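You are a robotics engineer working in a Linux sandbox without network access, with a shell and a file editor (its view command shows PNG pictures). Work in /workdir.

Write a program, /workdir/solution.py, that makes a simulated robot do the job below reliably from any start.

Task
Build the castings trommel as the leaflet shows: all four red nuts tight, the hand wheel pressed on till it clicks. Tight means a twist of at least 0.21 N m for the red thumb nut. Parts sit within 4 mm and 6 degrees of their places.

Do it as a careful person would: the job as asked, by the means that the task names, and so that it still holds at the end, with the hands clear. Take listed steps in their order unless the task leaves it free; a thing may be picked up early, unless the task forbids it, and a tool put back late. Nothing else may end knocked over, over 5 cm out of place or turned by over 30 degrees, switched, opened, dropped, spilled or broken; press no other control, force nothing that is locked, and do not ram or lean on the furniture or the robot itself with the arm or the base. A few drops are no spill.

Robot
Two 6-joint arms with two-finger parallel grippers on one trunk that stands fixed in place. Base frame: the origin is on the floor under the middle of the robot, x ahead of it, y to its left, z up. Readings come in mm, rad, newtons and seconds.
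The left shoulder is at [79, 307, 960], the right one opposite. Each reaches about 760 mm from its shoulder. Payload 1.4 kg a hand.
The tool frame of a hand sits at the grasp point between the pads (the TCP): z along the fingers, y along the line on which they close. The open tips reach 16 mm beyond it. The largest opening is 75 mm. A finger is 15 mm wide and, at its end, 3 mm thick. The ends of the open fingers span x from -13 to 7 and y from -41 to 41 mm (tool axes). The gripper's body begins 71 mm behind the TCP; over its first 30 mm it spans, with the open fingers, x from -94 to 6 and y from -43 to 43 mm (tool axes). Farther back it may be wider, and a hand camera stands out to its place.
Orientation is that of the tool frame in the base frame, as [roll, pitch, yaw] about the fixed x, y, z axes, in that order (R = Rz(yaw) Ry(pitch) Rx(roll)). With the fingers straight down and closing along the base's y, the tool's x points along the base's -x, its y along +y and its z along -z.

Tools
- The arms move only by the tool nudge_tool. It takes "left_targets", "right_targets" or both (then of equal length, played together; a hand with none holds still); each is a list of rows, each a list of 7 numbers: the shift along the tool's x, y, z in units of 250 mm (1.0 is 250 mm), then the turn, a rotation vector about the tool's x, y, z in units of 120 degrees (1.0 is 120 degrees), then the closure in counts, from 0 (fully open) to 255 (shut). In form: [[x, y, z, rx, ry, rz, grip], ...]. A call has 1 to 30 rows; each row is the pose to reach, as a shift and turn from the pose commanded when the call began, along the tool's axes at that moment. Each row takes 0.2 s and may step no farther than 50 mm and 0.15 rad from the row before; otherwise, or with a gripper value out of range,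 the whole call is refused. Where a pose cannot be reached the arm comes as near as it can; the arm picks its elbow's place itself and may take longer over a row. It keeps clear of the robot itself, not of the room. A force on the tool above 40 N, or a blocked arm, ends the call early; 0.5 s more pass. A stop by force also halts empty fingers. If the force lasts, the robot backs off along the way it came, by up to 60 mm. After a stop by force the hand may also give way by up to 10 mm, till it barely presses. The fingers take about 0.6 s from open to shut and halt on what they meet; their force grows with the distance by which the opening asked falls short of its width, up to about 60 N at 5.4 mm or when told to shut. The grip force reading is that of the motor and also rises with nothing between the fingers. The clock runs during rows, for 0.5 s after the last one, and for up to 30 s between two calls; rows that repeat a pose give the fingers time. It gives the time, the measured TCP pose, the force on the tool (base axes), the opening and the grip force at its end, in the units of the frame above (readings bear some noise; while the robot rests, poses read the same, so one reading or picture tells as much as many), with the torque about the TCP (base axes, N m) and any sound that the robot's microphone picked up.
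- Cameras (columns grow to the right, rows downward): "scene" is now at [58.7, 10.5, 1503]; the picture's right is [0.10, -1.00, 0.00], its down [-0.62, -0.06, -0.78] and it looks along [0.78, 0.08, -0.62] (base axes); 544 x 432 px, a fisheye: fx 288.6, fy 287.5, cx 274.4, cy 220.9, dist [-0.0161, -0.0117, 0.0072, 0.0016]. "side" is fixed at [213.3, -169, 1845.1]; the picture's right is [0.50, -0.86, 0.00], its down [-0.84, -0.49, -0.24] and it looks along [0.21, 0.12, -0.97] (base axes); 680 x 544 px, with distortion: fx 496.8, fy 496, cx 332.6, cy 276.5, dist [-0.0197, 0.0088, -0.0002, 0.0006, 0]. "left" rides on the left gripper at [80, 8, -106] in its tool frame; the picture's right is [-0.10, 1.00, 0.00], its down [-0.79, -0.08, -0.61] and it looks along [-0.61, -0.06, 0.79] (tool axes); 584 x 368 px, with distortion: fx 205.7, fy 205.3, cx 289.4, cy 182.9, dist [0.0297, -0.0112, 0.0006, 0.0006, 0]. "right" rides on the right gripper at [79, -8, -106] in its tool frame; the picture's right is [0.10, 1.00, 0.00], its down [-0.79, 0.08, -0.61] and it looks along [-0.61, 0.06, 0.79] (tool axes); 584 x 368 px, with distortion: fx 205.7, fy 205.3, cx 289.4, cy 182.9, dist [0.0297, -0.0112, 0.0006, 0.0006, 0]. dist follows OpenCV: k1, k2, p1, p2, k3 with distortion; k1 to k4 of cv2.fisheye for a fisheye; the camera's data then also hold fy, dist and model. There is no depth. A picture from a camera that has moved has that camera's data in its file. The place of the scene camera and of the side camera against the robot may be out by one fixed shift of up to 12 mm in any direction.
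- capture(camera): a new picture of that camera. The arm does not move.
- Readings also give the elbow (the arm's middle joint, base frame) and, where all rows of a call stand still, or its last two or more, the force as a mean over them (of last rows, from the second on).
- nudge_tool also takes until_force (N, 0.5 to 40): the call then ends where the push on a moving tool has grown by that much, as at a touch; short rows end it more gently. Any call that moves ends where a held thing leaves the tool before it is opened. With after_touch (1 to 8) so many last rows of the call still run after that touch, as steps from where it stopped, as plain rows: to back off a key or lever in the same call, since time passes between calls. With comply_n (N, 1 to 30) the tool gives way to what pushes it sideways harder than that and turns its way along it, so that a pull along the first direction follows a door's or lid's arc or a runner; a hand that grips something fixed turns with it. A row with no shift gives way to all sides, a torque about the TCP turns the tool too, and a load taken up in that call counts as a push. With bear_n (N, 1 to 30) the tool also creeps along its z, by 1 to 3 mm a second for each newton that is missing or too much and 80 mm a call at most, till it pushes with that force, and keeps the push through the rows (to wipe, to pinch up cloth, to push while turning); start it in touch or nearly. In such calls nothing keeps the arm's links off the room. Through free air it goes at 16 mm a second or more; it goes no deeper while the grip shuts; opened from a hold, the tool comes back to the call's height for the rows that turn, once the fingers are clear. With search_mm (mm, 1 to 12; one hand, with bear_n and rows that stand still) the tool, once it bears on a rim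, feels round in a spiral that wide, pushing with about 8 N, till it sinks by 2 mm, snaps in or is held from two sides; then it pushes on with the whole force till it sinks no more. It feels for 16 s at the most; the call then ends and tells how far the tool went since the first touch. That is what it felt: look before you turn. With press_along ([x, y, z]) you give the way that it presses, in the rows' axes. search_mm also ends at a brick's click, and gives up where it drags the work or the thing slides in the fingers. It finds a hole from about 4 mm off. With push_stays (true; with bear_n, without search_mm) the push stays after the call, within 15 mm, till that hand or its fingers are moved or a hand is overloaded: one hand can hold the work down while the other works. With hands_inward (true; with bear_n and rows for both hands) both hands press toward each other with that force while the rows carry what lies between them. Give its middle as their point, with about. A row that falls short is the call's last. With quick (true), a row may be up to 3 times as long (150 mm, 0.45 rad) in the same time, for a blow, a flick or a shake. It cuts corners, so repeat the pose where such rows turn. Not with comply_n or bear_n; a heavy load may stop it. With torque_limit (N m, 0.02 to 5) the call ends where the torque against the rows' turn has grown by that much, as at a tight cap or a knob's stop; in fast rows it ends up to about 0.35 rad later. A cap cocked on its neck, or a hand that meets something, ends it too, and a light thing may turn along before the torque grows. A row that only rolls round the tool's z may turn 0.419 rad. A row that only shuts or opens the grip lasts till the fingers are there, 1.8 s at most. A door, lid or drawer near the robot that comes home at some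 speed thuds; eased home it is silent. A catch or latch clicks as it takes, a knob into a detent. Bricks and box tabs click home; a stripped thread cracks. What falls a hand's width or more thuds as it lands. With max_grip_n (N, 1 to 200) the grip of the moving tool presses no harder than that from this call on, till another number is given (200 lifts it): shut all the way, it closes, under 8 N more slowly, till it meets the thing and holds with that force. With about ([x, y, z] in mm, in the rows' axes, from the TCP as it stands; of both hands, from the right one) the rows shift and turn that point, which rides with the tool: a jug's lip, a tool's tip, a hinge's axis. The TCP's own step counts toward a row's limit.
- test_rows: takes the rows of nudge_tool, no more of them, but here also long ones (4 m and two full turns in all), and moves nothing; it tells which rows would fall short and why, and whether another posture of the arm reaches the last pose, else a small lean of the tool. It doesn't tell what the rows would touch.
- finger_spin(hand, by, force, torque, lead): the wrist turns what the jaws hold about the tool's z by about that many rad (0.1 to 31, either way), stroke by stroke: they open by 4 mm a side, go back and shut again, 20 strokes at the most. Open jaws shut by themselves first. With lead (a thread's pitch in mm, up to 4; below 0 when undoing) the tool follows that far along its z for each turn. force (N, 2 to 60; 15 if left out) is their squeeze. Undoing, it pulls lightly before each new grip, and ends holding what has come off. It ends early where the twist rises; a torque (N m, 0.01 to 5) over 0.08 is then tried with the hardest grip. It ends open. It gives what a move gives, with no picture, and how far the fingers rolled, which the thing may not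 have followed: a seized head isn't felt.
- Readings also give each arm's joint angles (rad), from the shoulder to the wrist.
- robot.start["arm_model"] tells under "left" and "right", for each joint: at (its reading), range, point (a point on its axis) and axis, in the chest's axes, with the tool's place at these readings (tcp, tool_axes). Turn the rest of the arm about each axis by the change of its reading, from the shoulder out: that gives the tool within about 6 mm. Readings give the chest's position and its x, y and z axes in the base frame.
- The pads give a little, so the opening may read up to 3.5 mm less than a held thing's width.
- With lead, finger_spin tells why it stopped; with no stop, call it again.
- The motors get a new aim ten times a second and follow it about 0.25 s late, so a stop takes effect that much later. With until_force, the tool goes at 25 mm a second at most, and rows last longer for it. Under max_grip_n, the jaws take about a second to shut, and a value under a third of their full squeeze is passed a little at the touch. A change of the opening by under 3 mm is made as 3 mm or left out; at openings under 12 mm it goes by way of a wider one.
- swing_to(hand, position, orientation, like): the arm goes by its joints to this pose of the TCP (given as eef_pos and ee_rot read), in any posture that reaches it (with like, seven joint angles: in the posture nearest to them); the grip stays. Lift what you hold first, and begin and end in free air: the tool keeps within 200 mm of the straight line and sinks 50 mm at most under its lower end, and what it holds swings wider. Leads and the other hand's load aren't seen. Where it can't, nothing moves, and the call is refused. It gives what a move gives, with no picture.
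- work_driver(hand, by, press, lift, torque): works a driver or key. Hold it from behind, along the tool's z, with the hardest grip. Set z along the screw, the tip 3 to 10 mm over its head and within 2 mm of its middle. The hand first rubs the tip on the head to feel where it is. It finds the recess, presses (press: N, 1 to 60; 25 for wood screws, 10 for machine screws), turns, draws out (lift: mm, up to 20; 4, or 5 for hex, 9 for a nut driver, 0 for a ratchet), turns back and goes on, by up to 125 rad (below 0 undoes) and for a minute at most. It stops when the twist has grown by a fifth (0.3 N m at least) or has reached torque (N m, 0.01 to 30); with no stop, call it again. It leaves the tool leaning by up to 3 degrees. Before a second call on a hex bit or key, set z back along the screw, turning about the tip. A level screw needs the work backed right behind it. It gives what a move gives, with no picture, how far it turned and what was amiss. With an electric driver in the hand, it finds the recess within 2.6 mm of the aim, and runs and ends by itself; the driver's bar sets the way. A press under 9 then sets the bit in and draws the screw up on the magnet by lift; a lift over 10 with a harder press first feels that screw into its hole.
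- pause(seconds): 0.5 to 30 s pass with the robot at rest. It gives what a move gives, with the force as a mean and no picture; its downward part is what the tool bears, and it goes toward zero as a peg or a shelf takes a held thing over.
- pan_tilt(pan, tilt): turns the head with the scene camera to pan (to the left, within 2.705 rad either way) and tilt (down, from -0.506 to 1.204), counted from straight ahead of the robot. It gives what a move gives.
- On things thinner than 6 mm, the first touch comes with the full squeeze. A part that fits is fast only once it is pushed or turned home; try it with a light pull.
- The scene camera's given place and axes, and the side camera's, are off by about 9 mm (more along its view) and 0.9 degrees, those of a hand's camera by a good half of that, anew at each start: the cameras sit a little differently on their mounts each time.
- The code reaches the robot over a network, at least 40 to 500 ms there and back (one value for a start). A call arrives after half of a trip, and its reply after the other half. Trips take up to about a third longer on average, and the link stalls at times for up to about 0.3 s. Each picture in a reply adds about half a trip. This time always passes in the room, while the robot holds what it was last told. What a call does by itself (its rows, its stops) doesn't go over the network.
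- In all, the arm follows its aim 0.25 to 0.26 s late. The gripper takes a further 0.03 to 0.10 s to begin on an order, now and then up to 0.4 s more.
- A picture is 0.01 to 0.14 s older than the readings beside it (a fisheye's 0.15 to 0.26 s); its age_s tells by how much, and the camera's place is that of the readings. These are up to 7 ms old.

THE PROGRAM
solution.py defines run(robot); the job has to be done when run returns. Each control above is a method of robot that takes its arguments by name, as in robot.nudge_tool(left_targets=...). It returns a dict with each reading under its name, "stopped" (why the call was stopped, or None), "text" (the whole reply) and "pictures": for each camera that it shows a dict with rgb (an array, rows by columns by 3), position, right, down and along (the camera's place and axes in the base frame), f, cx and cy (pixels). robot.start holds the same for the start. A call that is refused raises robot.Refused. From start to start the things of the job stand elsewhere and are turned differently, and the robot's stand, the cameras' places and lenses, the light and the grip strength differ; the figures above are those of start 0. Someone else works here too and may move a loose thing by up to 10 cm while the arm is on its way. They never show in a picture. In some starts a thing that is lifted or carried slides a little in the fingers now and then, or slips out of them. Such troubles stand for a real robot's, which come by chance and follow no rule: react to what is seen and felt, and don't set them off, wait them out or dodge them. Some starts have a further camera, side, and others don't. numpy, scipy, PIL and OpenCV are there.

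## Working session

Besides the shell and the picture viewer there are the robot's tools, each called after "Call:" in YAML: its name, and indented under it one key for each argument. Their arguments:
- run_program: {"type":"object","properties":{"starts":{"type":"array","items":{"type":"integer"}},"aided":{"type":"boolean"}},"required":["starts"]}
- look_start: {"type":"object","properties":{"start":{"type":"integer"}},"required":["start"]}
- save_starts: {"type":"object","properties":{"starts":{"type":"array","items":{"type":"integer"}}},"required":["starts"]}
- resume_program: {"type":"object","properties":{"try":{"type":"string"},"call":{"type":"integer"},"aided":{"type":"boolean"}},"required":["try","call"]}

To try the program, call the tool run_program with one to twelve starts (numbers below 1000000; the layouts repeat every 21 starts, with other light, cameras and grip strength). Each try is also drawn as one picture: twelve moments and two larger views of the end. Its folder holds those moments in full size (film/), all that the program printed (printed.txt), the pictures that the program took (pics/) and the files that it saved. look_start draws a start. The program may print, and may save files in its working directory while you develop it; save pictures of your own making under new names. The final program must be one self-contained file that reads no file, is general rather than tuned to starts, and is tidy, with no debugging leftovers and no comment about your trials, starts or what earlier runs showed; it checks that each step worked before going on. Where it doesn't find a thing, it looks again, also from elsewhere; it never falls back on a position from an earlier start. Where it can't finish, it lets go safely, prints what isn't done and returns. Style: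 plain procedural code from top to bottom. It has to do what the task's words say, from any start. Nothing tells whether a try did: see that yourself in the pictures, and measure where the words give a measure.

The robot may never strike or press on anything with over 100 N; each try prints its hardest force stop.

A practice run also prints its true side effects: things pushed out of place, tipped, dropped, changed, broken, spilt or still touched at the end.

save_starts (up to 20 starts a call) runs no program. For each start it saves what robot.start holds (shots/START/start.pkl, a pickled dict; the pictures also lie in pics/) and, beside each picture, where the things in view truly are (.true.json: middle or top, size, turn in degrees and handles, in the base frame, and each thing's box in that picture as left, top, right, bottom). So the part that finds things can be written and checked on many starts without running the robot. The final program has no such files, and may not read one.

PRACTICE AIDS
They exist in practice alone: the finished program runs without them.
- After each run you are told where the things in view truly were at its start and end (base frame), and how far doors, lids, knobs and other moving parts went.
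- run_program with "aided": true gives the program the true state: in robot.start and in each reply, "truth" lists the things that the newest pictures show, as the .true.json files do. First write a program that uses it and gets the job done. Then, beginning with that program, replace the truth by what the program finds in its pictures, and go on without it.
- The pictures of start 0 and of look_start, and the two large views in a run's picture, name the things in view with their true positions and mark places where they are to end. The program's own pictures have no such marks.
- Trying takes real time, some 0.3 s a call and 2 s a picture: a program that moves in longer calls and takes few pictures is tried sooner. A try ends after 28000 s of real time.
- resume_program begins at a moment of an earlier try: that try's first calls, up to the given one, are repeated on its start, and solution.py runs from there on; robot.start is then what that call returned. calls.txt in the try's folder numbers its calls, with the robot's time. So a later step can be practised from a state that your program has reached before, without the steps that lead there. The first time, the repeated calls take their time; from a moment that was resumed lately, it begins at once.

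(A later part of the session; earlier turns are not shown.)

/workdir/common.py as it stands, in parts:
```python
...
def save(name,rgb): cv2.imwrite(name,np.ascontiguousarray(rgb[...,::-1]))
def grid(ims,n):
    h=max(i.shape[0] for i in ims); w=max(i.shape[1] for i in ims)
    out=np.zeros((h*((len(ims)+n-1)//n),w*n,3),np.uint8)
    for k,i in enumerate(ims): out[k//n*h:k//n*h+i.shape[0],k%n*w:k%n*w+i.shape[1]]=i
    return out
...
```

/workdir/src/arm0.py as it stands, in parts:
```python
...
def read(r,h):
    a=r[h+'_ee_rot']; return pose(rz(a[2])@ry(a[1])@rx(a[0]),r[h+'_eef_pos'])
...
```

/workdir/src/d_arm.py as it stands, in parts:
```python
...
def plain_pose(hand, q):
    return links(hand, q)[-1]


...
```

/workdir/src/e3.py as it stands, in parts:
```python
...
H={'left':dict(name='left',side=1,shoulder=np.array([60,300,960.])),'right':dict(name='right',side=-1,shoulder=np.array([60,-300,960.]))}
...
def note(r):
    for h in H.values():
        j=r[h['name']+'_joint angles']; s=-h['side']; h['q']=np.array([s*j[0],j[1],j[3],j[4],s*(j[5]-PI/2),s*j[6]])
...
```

Call:
run_program:
  starts: [12,13,14,15,16,17,18,19,20]
  aided: true

```text
start 12: the program ran to its end; ended at 31 s after 22 calls; force stops 0; side effects: none; picture: runs/008_start12/film.png
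truly, at the start (base frame, mm): trommel bed plate middle [439.0, 70.0, 810.0], turned -91.0 degrees; roller stand middle [250.0, 236.0, 775.0], turned -158.0 degrees; white brush post middle [409.0, -133.0, 796.0], turned -89.0 degrees; roller stand middle [310.0, 329.0, 775.0], turned -90.0 degrees; white brush post middle [410.0, -183.0, 796.0], turned -89.0 degrees; yellow roller middle [421.0, 270.0, 769.0], turned -90.0 degrees; yellow roller middle [421.0, 332.0, 769.0], turned -90.0 degrees; yellow roller middle [487.0, 270.0, 769.0], turned -90.0 degrees; yellow roller middle [487.0, 332.0, 769.0], turned -90.0 degrees; black catch pan middle [254.0, -389.0, 765.0], turned -21.0 degrees; orange catch pan middle [305.0, -270.0, 765.0], turned -89.0 degrees; white catch pan middle [430.0, -392.0, 765.0], turned -116.0 degrees; mesh brush middle [554.0, -229.0, 757.0], turned -89.0 degrees; mesh drum middle [532.0, 546.0, 849.0], turned -84.0 degrees; feed hopper middle [343.0, 488.0, 814.0], turned -141.0 degrees; red thumb nut middle [490.0, -282.0, 757.0], turned -42.0 degrees
truly, at the end (base frame, mm): trommel bed plate middle [439.0, 70.0, 810.0], turned -91.0 degrees; roller stand middle [250.0, 236.0, 775.0], turned -158.0 degrees; white brush post middle [409.0, -133.0, 796.0], turned -89.0 degrees; roller stand middle [310.0, 329.0, 775.0], turned -90.0 degrees; white brush post middle [410.0, -183.0, 796.0], turned -89.0 degrees; yellow roller middle [421.0, 270.0, 769.0], turned -90.0 degrees; yellow roller middle [421.0, 332.0, 769.0], turned -90.0 degrees; yellow roller middle [487.0, 270.0, 769.0], turned -90.0 degrees; yellow roller middle [487.0, 332.0, 769.0], turned -90.0 degrees; black catch pan middle [254.0, -389.0, 765.0], turned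 -21.0 degrees; orange catch pan middle [305.0, -270.0, 765.0], turned -89.0 degrees; white catch pan middle [430.0, -392.0, 765.0], turned -116.0 degrees; mesh brush middle [554.0, -229.0, 757.0], turned -89.0 degrees; mesh drum middle [532.0, 546.0, 849.0], turned -84.0 degrees; feed hopper middle [343.0, 488.0, 814.0], turned -141.0 degrees; red thumb nut middle [490.0, -282.0, 757.0], turned -42.0 degrees
began 1798106933.305067
survey 39.212204933166504 31.0
all 39.21223998069763

start 13: the program ran to its end; ended at 34 s after 22 calls; force stops 0; side effects: none; picture: runs/008_start13/film.png
truly, at the start (base frame, mm): trommel bed plate middle [448.0, 118.0, 810.0], turned -9.0 degrees; roller stand middle [338.0, 277.0, 773.0], turned -107.0 degrees; white brush post middle [465.0, -63.0, 796.0], turned -93.0 degrees; roller stand middle [356.0, 377.0, 775.0], turned -88.0 degrees; white brush post middle [462.0, -113.0, 796.0], turned -93.0 degrees; yellow roller middle [469.0, 321.0, 769.0], turned -88.0 degrees; yellow roller middle [467.0, 383.0, 769.0], turned -88.0 degrees; yellow roller middle [535.0, 323.0, 769.0], turned -88.0 degrees; yellow roller middle [533.0, 385.0, 769.0], turned -88.0 degrees; black catch pan middle [333.0, -316.0, 765.0], turned 36.0 degrees; orange catch pan middle [353.0, -194.0, 765.0], turned -93.0 degrees; white catch pan middle [456.0, -333.0, 764.0], turned -9.0 degrees; mesh brush middle [603.0, -277.0, 757.0], turned -103.0 degrees; mesh drum middle [511.0, 515.0, 851.0], turned -73.0 degrees; feed hopper middle [313.0, 507.0, 814.0], turned -61.0 degrees; red thumb nut middle [339.0, -70.0, 757.0], turned 70.0 degrees
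truly, at the end (base frame, mm): trommel bed plate middle [448.0, 118.0, 810.0], turned -9.0 degrees; roller stand middle [338.0, 277.0, 773.0], turned -107.0 degrees; white brush post middle [465.0, -63.0, 796.0], turned -93.0 degrees; roller stand middle [356.0, 377.0, 775.0], turned -88.0 degrees; white brush post middle [462.0, -113.0, 796.0], turned -93.0 degrees; yellow roller middle [469.0, 321.0, 769.0], turned -88.0 degrees; yellow roller middle [467.0, 383.0, 769.0], turned -88.0 degrees; yellow roller middle [535.0, 323.0, 769.0], turned -88.0 degrees; yellow roller middle [533.0, 385.0, 769.0], turned -88.0 degrees; black catch pan middle [333.0, -316.0, 765.0], turned 36.0 degrees; orange catch pan middle [353.0, -194.0, 765.0], turned -93.0 degrees; white catch pan middle [456.0, -333.0, 764.0], turned -9.0 degrees; mesh brush middle [603.0, -277.0, 757.0], turned -103.0 degrees; mesh drum middle [511.0, 515.0, 851.0], turned -73.0 degrees; feed hopper middle [313.0, 507.0, 814.0], turned -61.0 degrees; red thumb nut middle [339.0, -70.0, 757.0], turned 70.0 degrees
began 1798106956.5868642
survey 42.23151969909668 33.1
all 42.231565713882446

start 14: the program ran to its end; ended at 33 s after 22 calls; force stops 0; side effects: none; picture: runs/008_start14/film.png
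truly, at the start (base frame, mm): trommel bed plate middle [530.0, 20.0, 810.0], turned -90.0 degrees; roller stand middle [564.0, 412.0, 775.0], turned -176.0 degrees; white brush post middle [514.0, -183.0, 796.0], turned -91.0 degrees; roller stand middle [394.0, 300.0, 775.0], turned -115.0 degrees; white brush post middle [512.0, -233.0, 796.0], turned -91.0 degrees; yellow roller middle [527.0, 242.0, 769.0], turned -86.0 degrees; yellow roller middle [522.0, 303.0, 769.0], turned -86.0 degrees; yellow roller middle [593.0, 247.0, 769.0], turned -86.0 degrees; yellow roller middle [588.0, 309.0, 769.0], turned -86.0 degrees; black catch pan middle [403.0, -407.0, 765.0], turned -91.0 degrees; orange catch pan middle [406.0, -317.0, 765.0], turned -91.0 degrees; white catch pan middle [556.0, -438.0, 765.0], turned 103.0 degrees; mesh brush middle [655.0, -285.0, 757.0], turned -91.0 degrees; mesh drum middle [661.0, 419.0, 851.0], turned 88.0 degrees; feed hopper middle [396.0, 448.0, 814.0], turned -117.0 degrees; red thumb nut middle [558.0, -221.0, 757.0], turned 8.0 degrees
truly, at the end (base frame, mm): trommel bed plate middle [530.0, 20.0, 810.0], turned -90.0 degrees; roller stand middle [564.0, 412.0, 775.0], turned -176.0 degrees; white brush post middle [514.0, -183.0, 796.0], turned -91.0 degrees; roller stand middle [394.0, 300.0, 775.0], turned -115.0 degrees; white brush post middle [512.0, -233.0, 796.0], turned -91.0 degrees; yellow roller middle [527.0, 242.0, 769.0], turned -86.0 degrees; yellow roller middle [522.0, 303.0, 769.0], turned -86.0 degrees; yellow roller middle [593.0, 247.0, 769.0], turned -86.0 degrees; yellow roller middle [588.0, 309.0, 769.0], turned -86.0 degrees; black catch pan middle [403.0, -407.0, 765.0], turned -91.0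 degrees; orange catch pan middle [406.0, -317.0, 765.0], turned -91.0 degrees; white catch pan middle [556.0, -438.0, 765.0], turned 103.0 degrees; mesh brush middle [655.0, -285.0, 757.0], turned -91.0 degrees; mesh drum middle [661.0, 419.0, 851.0], turned 88.0 degrees; feed hopper middle [396.0, 448.0, 814.0], turned -117.0 degrees; red thumb nut middle [558.0, -221.0, 757.0], turned 8.0 degrees
began 1798106928.0255082
survey 37.21526050567627 32.1
all 37.21533465385437

start 15: the program ran to its end; ended at 31 s after 22 calls; force stops 0; side effects: none; picture: runs/008_start15/film.png
truly, at the start (base frame, mm): trommel bed plate middle [505.0, -72.0, 810.0], turned -170.0 degrees; roller stand middle [372.0, 133.0, 774.0], turned 8.0 degrees; white brush post middle [510.0, -227.0, 796.0], turned -90.0 degrees; roller stand middle [409.0, 244.0, 775.0], turned -100.0 degrees; white brush post middle [510.0, -277.0, 796.0], turned -90.0 degrees; yellow roller middle [514.0, 180.0, 769.0], turned -87.0 degrees; yellow roller middle [511.0, 242.0, 769.0], turned -87.0 degrees; yellow roller middle [580.0, 184.0, 769.0], turned -87.0 degrees; yellow roller middle [577.0, 246.0, 769.0], turned -87.0 degrees; black catch pan middle [398.0, -498.0, 763.0], turned -98.0 degrees; orange catch pan middle [405.0, -363.0, 765.0], turned -90.0 degrees; white catch pan middle [540.0, -484.0, 765.0], turned -14.0 degrees; mesh brush middle [654.0, -325.0, 757.0], turned -90.0 degrees; mesh drum middle [541.0, 357.0, 851.0], turned -168.0 degrees; feed hopper middle [331.0, 361.0, 814.0], turned 164.0 degrees; red thumb nut middle [589.0, -269.0, 757.0], turned 15.0 degrees
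truly, at the end (base frame, mm): trommel bed plate middle [505.0, -72.0, 810.0], turned -170.0 degrees; roller stand middle [372.0, 133.0, 774.0], turned 8.0 degrees; white brush post middle [510.0, -227.0, 796.0], turned -90.0 degrees; roller stand middle [409.0, 244.0, 775.0], turned -100.0 degrees; white brush post middle [510.0, -277.0, 796.0], turned -90.0 degrees; yellow roller middle [514.0, 180.0, 769.0], turned -87.0 degrees; yellow roller middle [511.0, 242.0, 769.0], turned -87.0 degrees; yellow roller middle [580.0, 184.0, 769.0], turned -87.0 degrees; yellow roller middle [577.0, 246.0, 769.0], turned -87.0 degrees; black catch pan middle [398.0, -498.0, 763.0], turned -98.0 degrees; orange catch pan middle [405.0, -363.0, 765.0], turned -90.0 degrees; white catch pan middle [540.0, -484.0, 765.0], turned -14.0 degrees; mesh brush middle [654.0, -325.0, 757.0], turned -90.0 degrees; mesh drum middle [541.0, 357.0, 851.0], turned -168.0 degrees; feed hopper middle [331.0, 361.0, 814.0], turned 164.0 degrees; red thumb nut middle [589.0, -269.0, 757.0], turned 15.0 degrees
began 1798106896.3087838
survey 40.41236090660095 30.2
all 40.412424087524414

start 16: the program ran to its end; ended at 28 s after 22 calls; force stops 0; side effects: none; picture: runs/008_start16/film.png
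truly, at the start (base frame, mm): trommel bed plate middle [451.0, -15.0, 810.0], turned -168.0 degrees; roller stand middle [449.0, 470.0, 775.0], turned 176.0 degrees; white brush post middle [460.0, -177.0, 796.0], turned -90.0 degrees; roller stand middle [274.0, 320.0, 773.0], turned -18.0 degrees; white brush post middle [460.0, -227.0, 796.0], turned -90.0 degrees; yellow roller middle [467.0, 230.0, 769.0], turned -90.0 degrees; yellow roller middle [467.0, 292.0, 769.0], turned -90.0 degrees; yellow roller middle [533.0, 230.0, 769.0], turned -90.0 degrees; yellow roller middle [533.0, 292.0, 769.0], turned -90.0 degrees; black catch pan middle [354.0, -432.0, 765.0], turned 105.0 degrees; orange catch pan middle [355.0, -313.0, 765.0], turned -90.0 degrees; white catch pan middle [495.0, -412.0, 765.0], turned -90.0 degrees; mesh brush middle [617.0, -329.0, 757.0], turned 110.0 degrees; mesh drum middle [615.0, 416.0, 851.0], turned -96.0 degrees; feed hopper middle [361.0, 453.0, 814.0], turned -51.0 degrees; red thumb nut middle [298.0, -171.0, 757.0], turned -84.0 degrees
truly, at the end (base frame, mm): trommel bed plate middle [451.0, -15.0, 810.0], turned -168.0 degrees; roller stand middle [449.0, 470.0, 775.0], turned 176.0 degrees; white brush post middle [460.0, -177.0, 796.0], turned -90.0 degrees; roller stand middle [274.0, 320.0, 773.0], turned -18.0 degrees; white brush post middle [460.0, -227.0, 796.0], turned -90.0 degrees; yellow roller middle [467.0, 230.0, 769.0], turned -90.0 degrees; yellow roller middle [467.0, 292.0, 769.0], turned -90.0 degrees; yellow roller middle [533.0, 230.0, 769.0], turned -90.0 degrees; yellow roller middle [533.0, 292.0, 769.0], turned -90.0 degrees; black catch pan middle [354.0, -432.0, 765.0], turned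 105.0 degrees; orange catch pan middle [355.0, -313.0, 765.0], turned -90.0 degrees; white catch pan middle [495.0, -412.0, 765.0], turned -90.0 degrees; mesh brush middle [617.0, -329.0, 757.0], turned 110.0 degrees; mesh drum middle [615.0, 416.0, 851.0], turned -96.0 degrees; feed hopper middle [361.0, 453.0, 814.0], turned -51.0 degrees; red thumb nut middle [298.0, -171.0, 757.0], turned -84.0 degrees
began 1798106898.2413497
survey 38.4942684173584 27.4
all 38.4943368434906

start 17: the program ran to its end; ended at 34 s after 22 calls; force stops 0; side effects: none; picture: runs/008_start17/film.png
truly, at the start (base frame, mm): trommel bed plate middle [402.0, 89.0, 810.0], turned 168.0 degrees; roller stand middle [258.0, 273.0, 775.0], turned -124.0 degrees; white brush post middle [403.0, -127.0, 796.0], turned -88.0 degrees; roller stand middle [572.0, 384.0, 775.0], turned 89.0 degrees; white brush post middle [405.0, -177.0, 796.0], turned -88.0 degrees; yellow roller middle [418.0, 260.0, 769.0], turned -92.0 degrees; yellow roller middle [419.0, 322.0, 769.0], turned -92.0 degrees; yellow roller middle [484.0, 258.0, 769.0], turned -92.0 degrees; yellow roller middle [485.0, 320.0, 769.0], turned -92.0 degrees; black catch pan middle [280.0, -377.0, 765.0], turned 159.0 degrees; orange catch pan middle [304.0, -267.0, 765.0], turned -88.0 degrees; white catch pan middle [547.0, -360.0, 765.0], turned -119.0 degrees; mesh brush middle [551.0, -219.0, 757.0], turned -88.0 degrees; mesh drum middle [527.0, 504.0, 851.0], turned -97.0 degrees; feed hopper middle [288.0, 432.0, 814.0], turned -32.0 degrees; red thumb nut middle [329.0, -130.0, 757.0], turned 29.0 degrees
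truly, at the end (base frame, mm): trommel bed plate middle [402.0, 89.0, 810.0], turned 168.0 degrees; roller stand middle [258.0, 273.0, 775.0], turned -124.0 degrees; white brush post middle [403.0, -127.0, 796.0], turned -88.0 degrees; roller stand middle [572.0, 384.0, 775.0], turned 89.0 degrees; white brush post middle [405.0, -177.0, 796.0], turned -88.0 degrees; yellow roller middle [418.0, 260.0, 769.0], turned -92.0 degrees; yellow roller middle [419.0, 322.0, 769.0], turned -92.0 degrees; yellow roller middle [484.0, 258.0, 769.0], turned -92.0 degrees; yellow roller middle [485.0, 320.0, 769.0], turned -92.0 degrees; black catch pan middle [280.0, -377.0, 765.0], turned 159.0 degrees; orange catch pan middle [304.0, -267.0, 765.0], turned -88.0 degrees; white catch pan middle [547.0, -360.0, 765.0], turned -119.0 degrees; mesh brush middle [551.0, -219.0, 757.0], turned -88.0 degrees; mesh drum middle [527.0, 504.0, 851.0], turned -97.0 degrees; feed hopper middle [288.0, 432.0, 814.0], turned -32.0 degrees; red thumb nut middle [329.0, -130.0, 757.0], turned 29.0 degrees
began 1798106928.924447
survey 40.45243573188782 33.5
all 40.452476501464844

start 18: the program ran to its end; ended at 36 s after 22 calls; force stops 0; side effects: none; picture: runs/008_start18/film.png
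truly, at the start (base frame, mm): trommel bed plate middle [514.0, 128.0, 810.0], turned 154.0 degrees; roller stand middle [397.0, 572.0, 775.0], turned -83.0 degrees; white brush post middle [512.0, -64.0, 796.0], turned -90.0 degrees; roller stand middle [395.0, 366.0, 775.0], turned 50.0 degrees; white brush post middle [512.0, -114.0, 796.0], turned -90.0 degrees; yellow roller middle [521.0, 320.0, 769.0], turned -90.0 degrees; yellow roller middle [521.0, 382.0, 769.0], turned -90.0 degrees; yellow roller middle [587.0, 320.0, 769.0], turned -90.0 degrees; yellow roller middle [587.0, 382.0, 769.0], turned -90.0 degrees; black catch pan middle [408.0, -290.0, 765.0], turned -90.0 degrees; orange catch pan middle [408.0, -200.0, 765.0], turned -90.0 degrees; white catch pan middle [575.0, -309.0, 765.0], turned 109.0 degrees; mesh brush middle [656.0, -162.0, 757.0], turned -90.0 degrees; mesh drum middle [627.0, 597.0, 849.0], turned 153.0 degrees; feed hopper middle [747.0, 492.0, 764.0], turned -74.0 degrees; red thumb nut middle [509.0, -236.0, 757.0], turned -136.0 degrees
truly, at the end (base frame, mm): trommel bed plate middle [514.0, 128.0, 810.0], turned 154.0 degrees; roller stand middle [397.0, 572.0, 775.0], turned -83.0 degrees; white brush post middle [512.0, -64.0, 796.0], turned -90.0 degrees; roller stand middle [395.0, 366.0, 775.0], turned 50.0 degrees; white brush post middle [512.0, -114.0, 796.0], turned -90.0 degrees; yellow roller middle [521.0, 320.0, 769.0], turned -90.0 degrees; yellow roller middle [521.0, 382.0, 769.0], turned -90.0 degrees; yellow roller middle [587.0, 320.0, 769.0], turned -90.0 degrees; yellow roller middle [587.0, 382.0, 769.0], turned -90.0 degrees; black catch pan middle [408.0, -290.0, 765.0], turned -90.0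 degrees; orange catch pan middle [408.0, -200.0, 765.0], turned -90.0 degrees; white catch pan middle [575.0, -309.0, 765.0], turned 109.0 degrees; mesh brush middle [656.0, -162.0, 757.0], turned -90.0 degrees; mesh drum middle [627.0, 597.0, 849.0], turned 153.0 degrees; feed hopper middle [747.0, 492.0, 764.0], turned -74.0 degrees; red thumb nut middle [509.0, -236.0, 757.0], turned -136.0 degrees
began 1798106932.6751254
survey 41.54516816139221 35.2
all 41.54520583152771

start 19: the program ran to its end; ended at 29 s after 22 calls; force stops 0; side effects: none; picture: runs/008_start19/film.png
truly, at the start (base frame, mm): trommel bed plate middle [385.0, 149.0, 810.0], turned 177.0 degrees; roller stand middle [299.0, 303.0, 775.0], turned -90.0 degrees; white brush post middle [397.0, -62.0, 796.0], turned -87.0 degrees; roller stand middle [263.0, 407.0, 775.0], turned 63.0 degrees; white brush post middle [400.0, -112.0, 796.0], turned -87.0 degrees; yellow roller middle [410.0, 305.0, 769.0], turned -90.0 degrees; yellow roller middle [411.0, 367.0, 769.0], turned -90.0 degrees; yellow roller middle [476.0, 305.0, 769.0], turned -90.0 degrees; yellow roller middle [477.0, 367.0, 769.0], turned -90.0 degrees; black catch pan middle [304.0, -293.0, 765.0], turned -87.0 degrees; orange catch pan middle [299.0, -203.0, 765.0], turned -87.0 degrees; white catch pan middle [468.0, -330.0, 763.0], turned -95.0 degrees; mesh brush middle [546.0, -153.0, 757.0], turned -87.0 degrees; mesh drum middle [550.0, 500.0, 851.0], turned -173.0 degrees; feed hopper middle [385.0, 472.0, 814.0], turned -96.0 degrees; red thumb nut middle [245.0, -112.0, 757.0], turned 58.0 degrees
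truly, at the end (base frame, mm): trommel bed plate middle [385.0, 149.0, 810.0], turned 177.0 degrees; roller stand middle [299.0, 303.0, 775.0], turned -90.0 degrees; white brush post middle [397.0, -62.0, 796.0], turned -87.0 degrees; roller stand middle [263.0, 407.0, 775.0], turned 63.0 degrees; white brush post middle [400.0, -112.0, 796.0], turned -87.0 degrees; yellow roller middle [410.0, 305.0, 769.0], turned -90.0 degrees; yellow roller middle [411.0, 367.0, 769.0], turned -90.0 degrees; yellow roller middle [476.0, 305.0, 769.0], turned -90.0 degrees; yellow roller middle [477.0, 367.0, 769.0], turned -90.0 degrees; black catch pan middle [304.0, -293.0, 765.0], turned -87.0 degrees; orange catch pan middle [299.0, -203.0, 765.0], turned -87.0 degrees; white catch pan middle [468.0, -330.0, 763.0], turned -95.0 degrees; mesh brush middle [546.0, -153.0, 757.0], turned -87.0 degrees; mesh drum middle [550.0, 500.0, 851.0], turned -173.0 degrees; feed hopper middle [385.0, 472.0, 814.0], turned -96.0 degrees; red thumb nut middle [245.0, -112.0, 757.0], turned 58.0 degrees
began 1798106895.3572586
survey 39.058972120285034 28.8
all 39.05903196334839

start 20: the program ran to its end; ended at 31 s after 22 calls; force stops 0; side effects: none; picture: runs/008_start20/film.png
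truly, at the start (base frame, mm): trommel bed plate middle [581.0, 68.0, 810.0], turned -88.0 degrees; roller stand middle [466.0, 440.0, 775.0], turned -175.0 degrees; white brush post middle [510.0, -127.0, 796.0], turned -90.0 degrees; roller stand middle [373.0, 315.0, 775.0], turned -149.0 degrees; white brush post middle [510.0, -177.0, 796.0], turned -90.0 degrees; yellow roller middle [515.0, 283.0, 769.0], turned -92.0 degrees; yellow roller middle [518.0, 345.0, 769.0], turned -92.0 degrees; yellow roller middle [581.0, 280.0, 769.0], turned -92.0 degrees; yellow roller middle [584.0, 342.0, 769.0], turned -92.0 degrees; black catch pan middle [405.0, -353.0, 765.0], turned -90.0 degrees; orange catch pan middle [405.0, -263.0, 765.0], turned -90.0 degrees; white catch pan middle [587.0, -377.0, 765.0], turned -19.0 degrees; mesh brush middle [674.0, -237.0, 757.0], turned 157.0 degrees; mesh drum middle [593.0, 528.0, 851.0], turned 127.0 degrees; feed hopper middle [359.0, 461.0, 814.0], turned -116.0 degrees; red thumb nut middle [423.0, -162.0, 757.0], turned -78.0 degrees
truly, at the end (base frame, mm): trommel bed plate middle [581.0, 68.0, 810.0], turned -88.0 degrees; roller stand middle [466.0, 440.0, 775.0], turned -175.0 degrees; white brush post middle [510.0, -127.0, 796.0], turned -90.0 degrees; roller stand middle [373.0, 315.0, 775.0], turned -149.0 degrees; white brush post middle [510.0, -177.0, 796.0], turned -90.0 degrees; yellow roller middle [515.0, 283.0, 769.0], turned -92.0 degrees; yellow roller middle [518.0, 345.0, 769.0], turned -92.0 degrees; yellow roller middle [581.0, 280.0, 769.0], turned -92.0 degrees; yellow roller middle [584.0, 342.0, 769.0], turned -92.0 degrees; black catch pan middle [405.0, -353.0, 765.0], turned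 -90.0 degrees; orange catch pan middle [405.0, -263.0, 765.0], turned -90.0 degrees; white catch pan middle [587.0, -377.0, 765.0], turned -19.0 degrees; mesh brush middle [674.0, -237.0, 757.0], turned 157.0 degrees; mesh drum middle [593.0, 528.0, 851.0], turned 127.0 degrees; feed hopper middle [359.0, 461.0, 814.0], turned -116.0 degrees; red thumb nut middle [423.0, -162.0, 757.0], turned -78.0 degrees
began 1798106898.9259489
survey 40.25370454788208 30.4
all 40.25375032424927
```

```bash
cd /workdir
cat > tmp/t.py <<'E'
import sys; sys.path.insert(0,'/workdir')
from common import *
exec(open('solution.py').read())
for s in range(4):
    L=pickle.load(open(f'runs/007_start{s}/log.pkl','rb')); h=H['right']
    for tag in ('d1','d2','one'):
        E=[];F=[]
        for e in L:
            if e[4]==tag: note(e[2]); E.append(h['q']-e[3]['right']); F.append(np.array(e[2]['right_eef_pos'])-plain_pose(h,e[3]['right'])[:3,3])
        E=np.array(E)*1e3; print(s,tag,'mean',E.mean(0).round(1),'sd',E.std(0).round(1),'xyz',np.mean(F,0).round(1),np.std(F,0))
print([(e[0][:4],round(e[5],1)) for e in L[:26]]); print(L[-1][2]['text'])
E
python3 tmp/t.py
```

```text
0 d1 mean [ 1.2  0.   2.4 -0.3  1.2  0.2] sd [ 2.6  6.3 10.6  6.6  2.4  2.3] xyz [-0.2  0.1 -0.6] [0.9  0.78 0.9 ]
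0 d2 mean [-0.1 -1.8  6.5 -2.1  1.  -0.4] sd [2.4 4.5 7.7 5.8 2.1 2.9] xyz [-0.4 -0.6 -0.9] [0.59 0.93 1.3 ]
0 one mean [-2.3 -6.9  7.5 -6.7 -3.9 -3.3] sd [1.8 3.4 6.  3.6 2.5 2.6] xyz [ 0.2 -0.4  1.1] [0.66 0.63 1.32]
1 d1 mean [ 0.8  1.1  3.  -1.1 -1.  -0.5] sd [1.3 4.  4.6 2.5 0.8 2.1] xyz [-0.3  0.1 -1.2] [0.62 0.51 0.95]
1 d2 mean [ 0.6  2.1  2.  -1.1  0.2  0.9] sd [2.1 2.4 5.1 3.  2.  1.3] xyz [-0.   0.3 -1.3] [0.69 0.6  1.15]
1 one mean [-2.3 -6.6  5.1 -6.1 -3.  -3.4] sd [1.1 2.5 4.4 2.7 1.8 1.9] xyz [ 0.7 -0.4  1.5] [0.53 0.37 1.18]
2 d1 mean [ 0.9 -1.   1.7  0.4  1.2  1.6] sd [0.7 2.8 6.3 4.9 0.9 1.7] xyz [-0.5  0.   0.1] [0.71 0.56 1.49]
2 d2 mean [ 0.1 -2.   4.7  0.4  0.2 -0.8] sd [2.  3.2 7.5 3.1 1.3 1.9] xyz [-0.8 -0.4 -0.5] [0.68 0.7  1.01]
2 one mean [-3.2 -8.7  6.  -6.  -4.  -3.5] sd [1.9 2.6 4.  2.9 2.8 2.2] xyz [ 0.5 -0.9  2.4] [0.5  0.49 0.97]
3 d1 mean [-0.2  0.3  0.8  1.9  0.5  0.8] sd [1.7 3.2 4.1 3.  1.7 1.1] xyz [-0.4 -0.3 -0.4] [0.46 0.72 0.83]
3 d2 mean [-0.  -2.5  9.3 -2.5  1.1  0.2] sd [1.7 3.6 5.8 4.8 1.2 1.8] xyz [-0.8 -0.7 -1.3] [0.24 0.63 1.  ]
3 one mean [-3.  -6.8  7.3 -6.7 -2.3 -3.7] sd [1.6 2.7 4.7 3.8 2.  2.9] xyz [ 0.4 -0.8  1.1] [0.36 0.5  0.68]
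[('pan_', 1.3), ('swin', 1.0), ('swin', 0.8), ('nudg', 2.3), ('capt', 4.1), ('nudg', 1.9), ('capt', 1.4), ('nudg', 1.5), ('capt', 1.3), ('nudg', 3.3), ('capt', 1.5), ('nudg', 1.8), ('capt', 2.1), ('nudg', 1.5), ('nudg', 2.5), ('capt', 1.3), ('nudg', 2.4), ('capt', 1.4), ('nudg', 2.7), ('capt', 1.6), ('nudg', 2.0), ('capt', 1.5), ('nudg', 1.7), ('nudg', 1.6), ('nudg', 2.7), ('nudg', 1.9)]
t: 99.5
left_eef_pos: [321.2, 394.1, 1148.0]
left_ee_rot: [3.142, 0.733, -2.792]
left_force: [0.3, -0.8, 1.1]
left_ft_torque: [-0.02, 0.05, 0.01]
left_width: 75.0
left_grasp_force: 0.1
left_joint angles: [-0.344, -0.3, 0.0, 1.504, 1.203, 1.574, 0.003]
left_elbow: [4.9, 280.0, 1212.3]
right_eef_pos: [446.9, -97.4, 1002.2]
right_ee_rot: [3.134, 0.298, -3.131]
right_force: [-10.0, -6.1, -6.5]
right_ft_torque: [0.14, -0.1, 0.01]
right_width: 75.0
right_grasp_force: 0.0
right_joint angles: [0.487, 0.592, 0.0, 0.955, 1.326, 1.702, 0.459]
right_elbow: [207.8, -222.0, 1179.0]
right joints allow a turn about the tool's z of: [1.571, -2.618]
chest position: [-0.1, -0.1, 960.0]
chest axes: [[1.0, 0.0, 0.0], [0.0, 1.0, 0.0], [0.0, 0.0, 1.0]]
head pan, tilt: [0.099, 1.051]
```

```bash
cd /workdir
cat >> common.py <<'E'
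def survey(s):
    L=pickle.load(open(glob.glob(f'/workdir/runs/00[78]_start{s}')[0]+'/log.pkl','rb')); out=[]; last=None; tr={}
    for e in L:
        n,k,r=e[:3]
        if 't' in r: last=r
        if n=='capture':
            out.append((k['camera'],r['pictures'][k['camera']],last))
            for t in r['truth']: tr[(t['name'],tuple(t['centre']))]=t
    return out,list(tr.values())
E
cat > tmp/t.py <<'E'
import sys; sys.path.insert(0,'/workdir')
from common import *
V,tr=survey(10)
save('tmp/a.png',grid([v[1]['rgb'][::-1,::-1] if v[0]!='scene' else v[1]['rgb'][:368] for v in V],3))
E
python3 tmp/t.py
```

```text
(no output)
```

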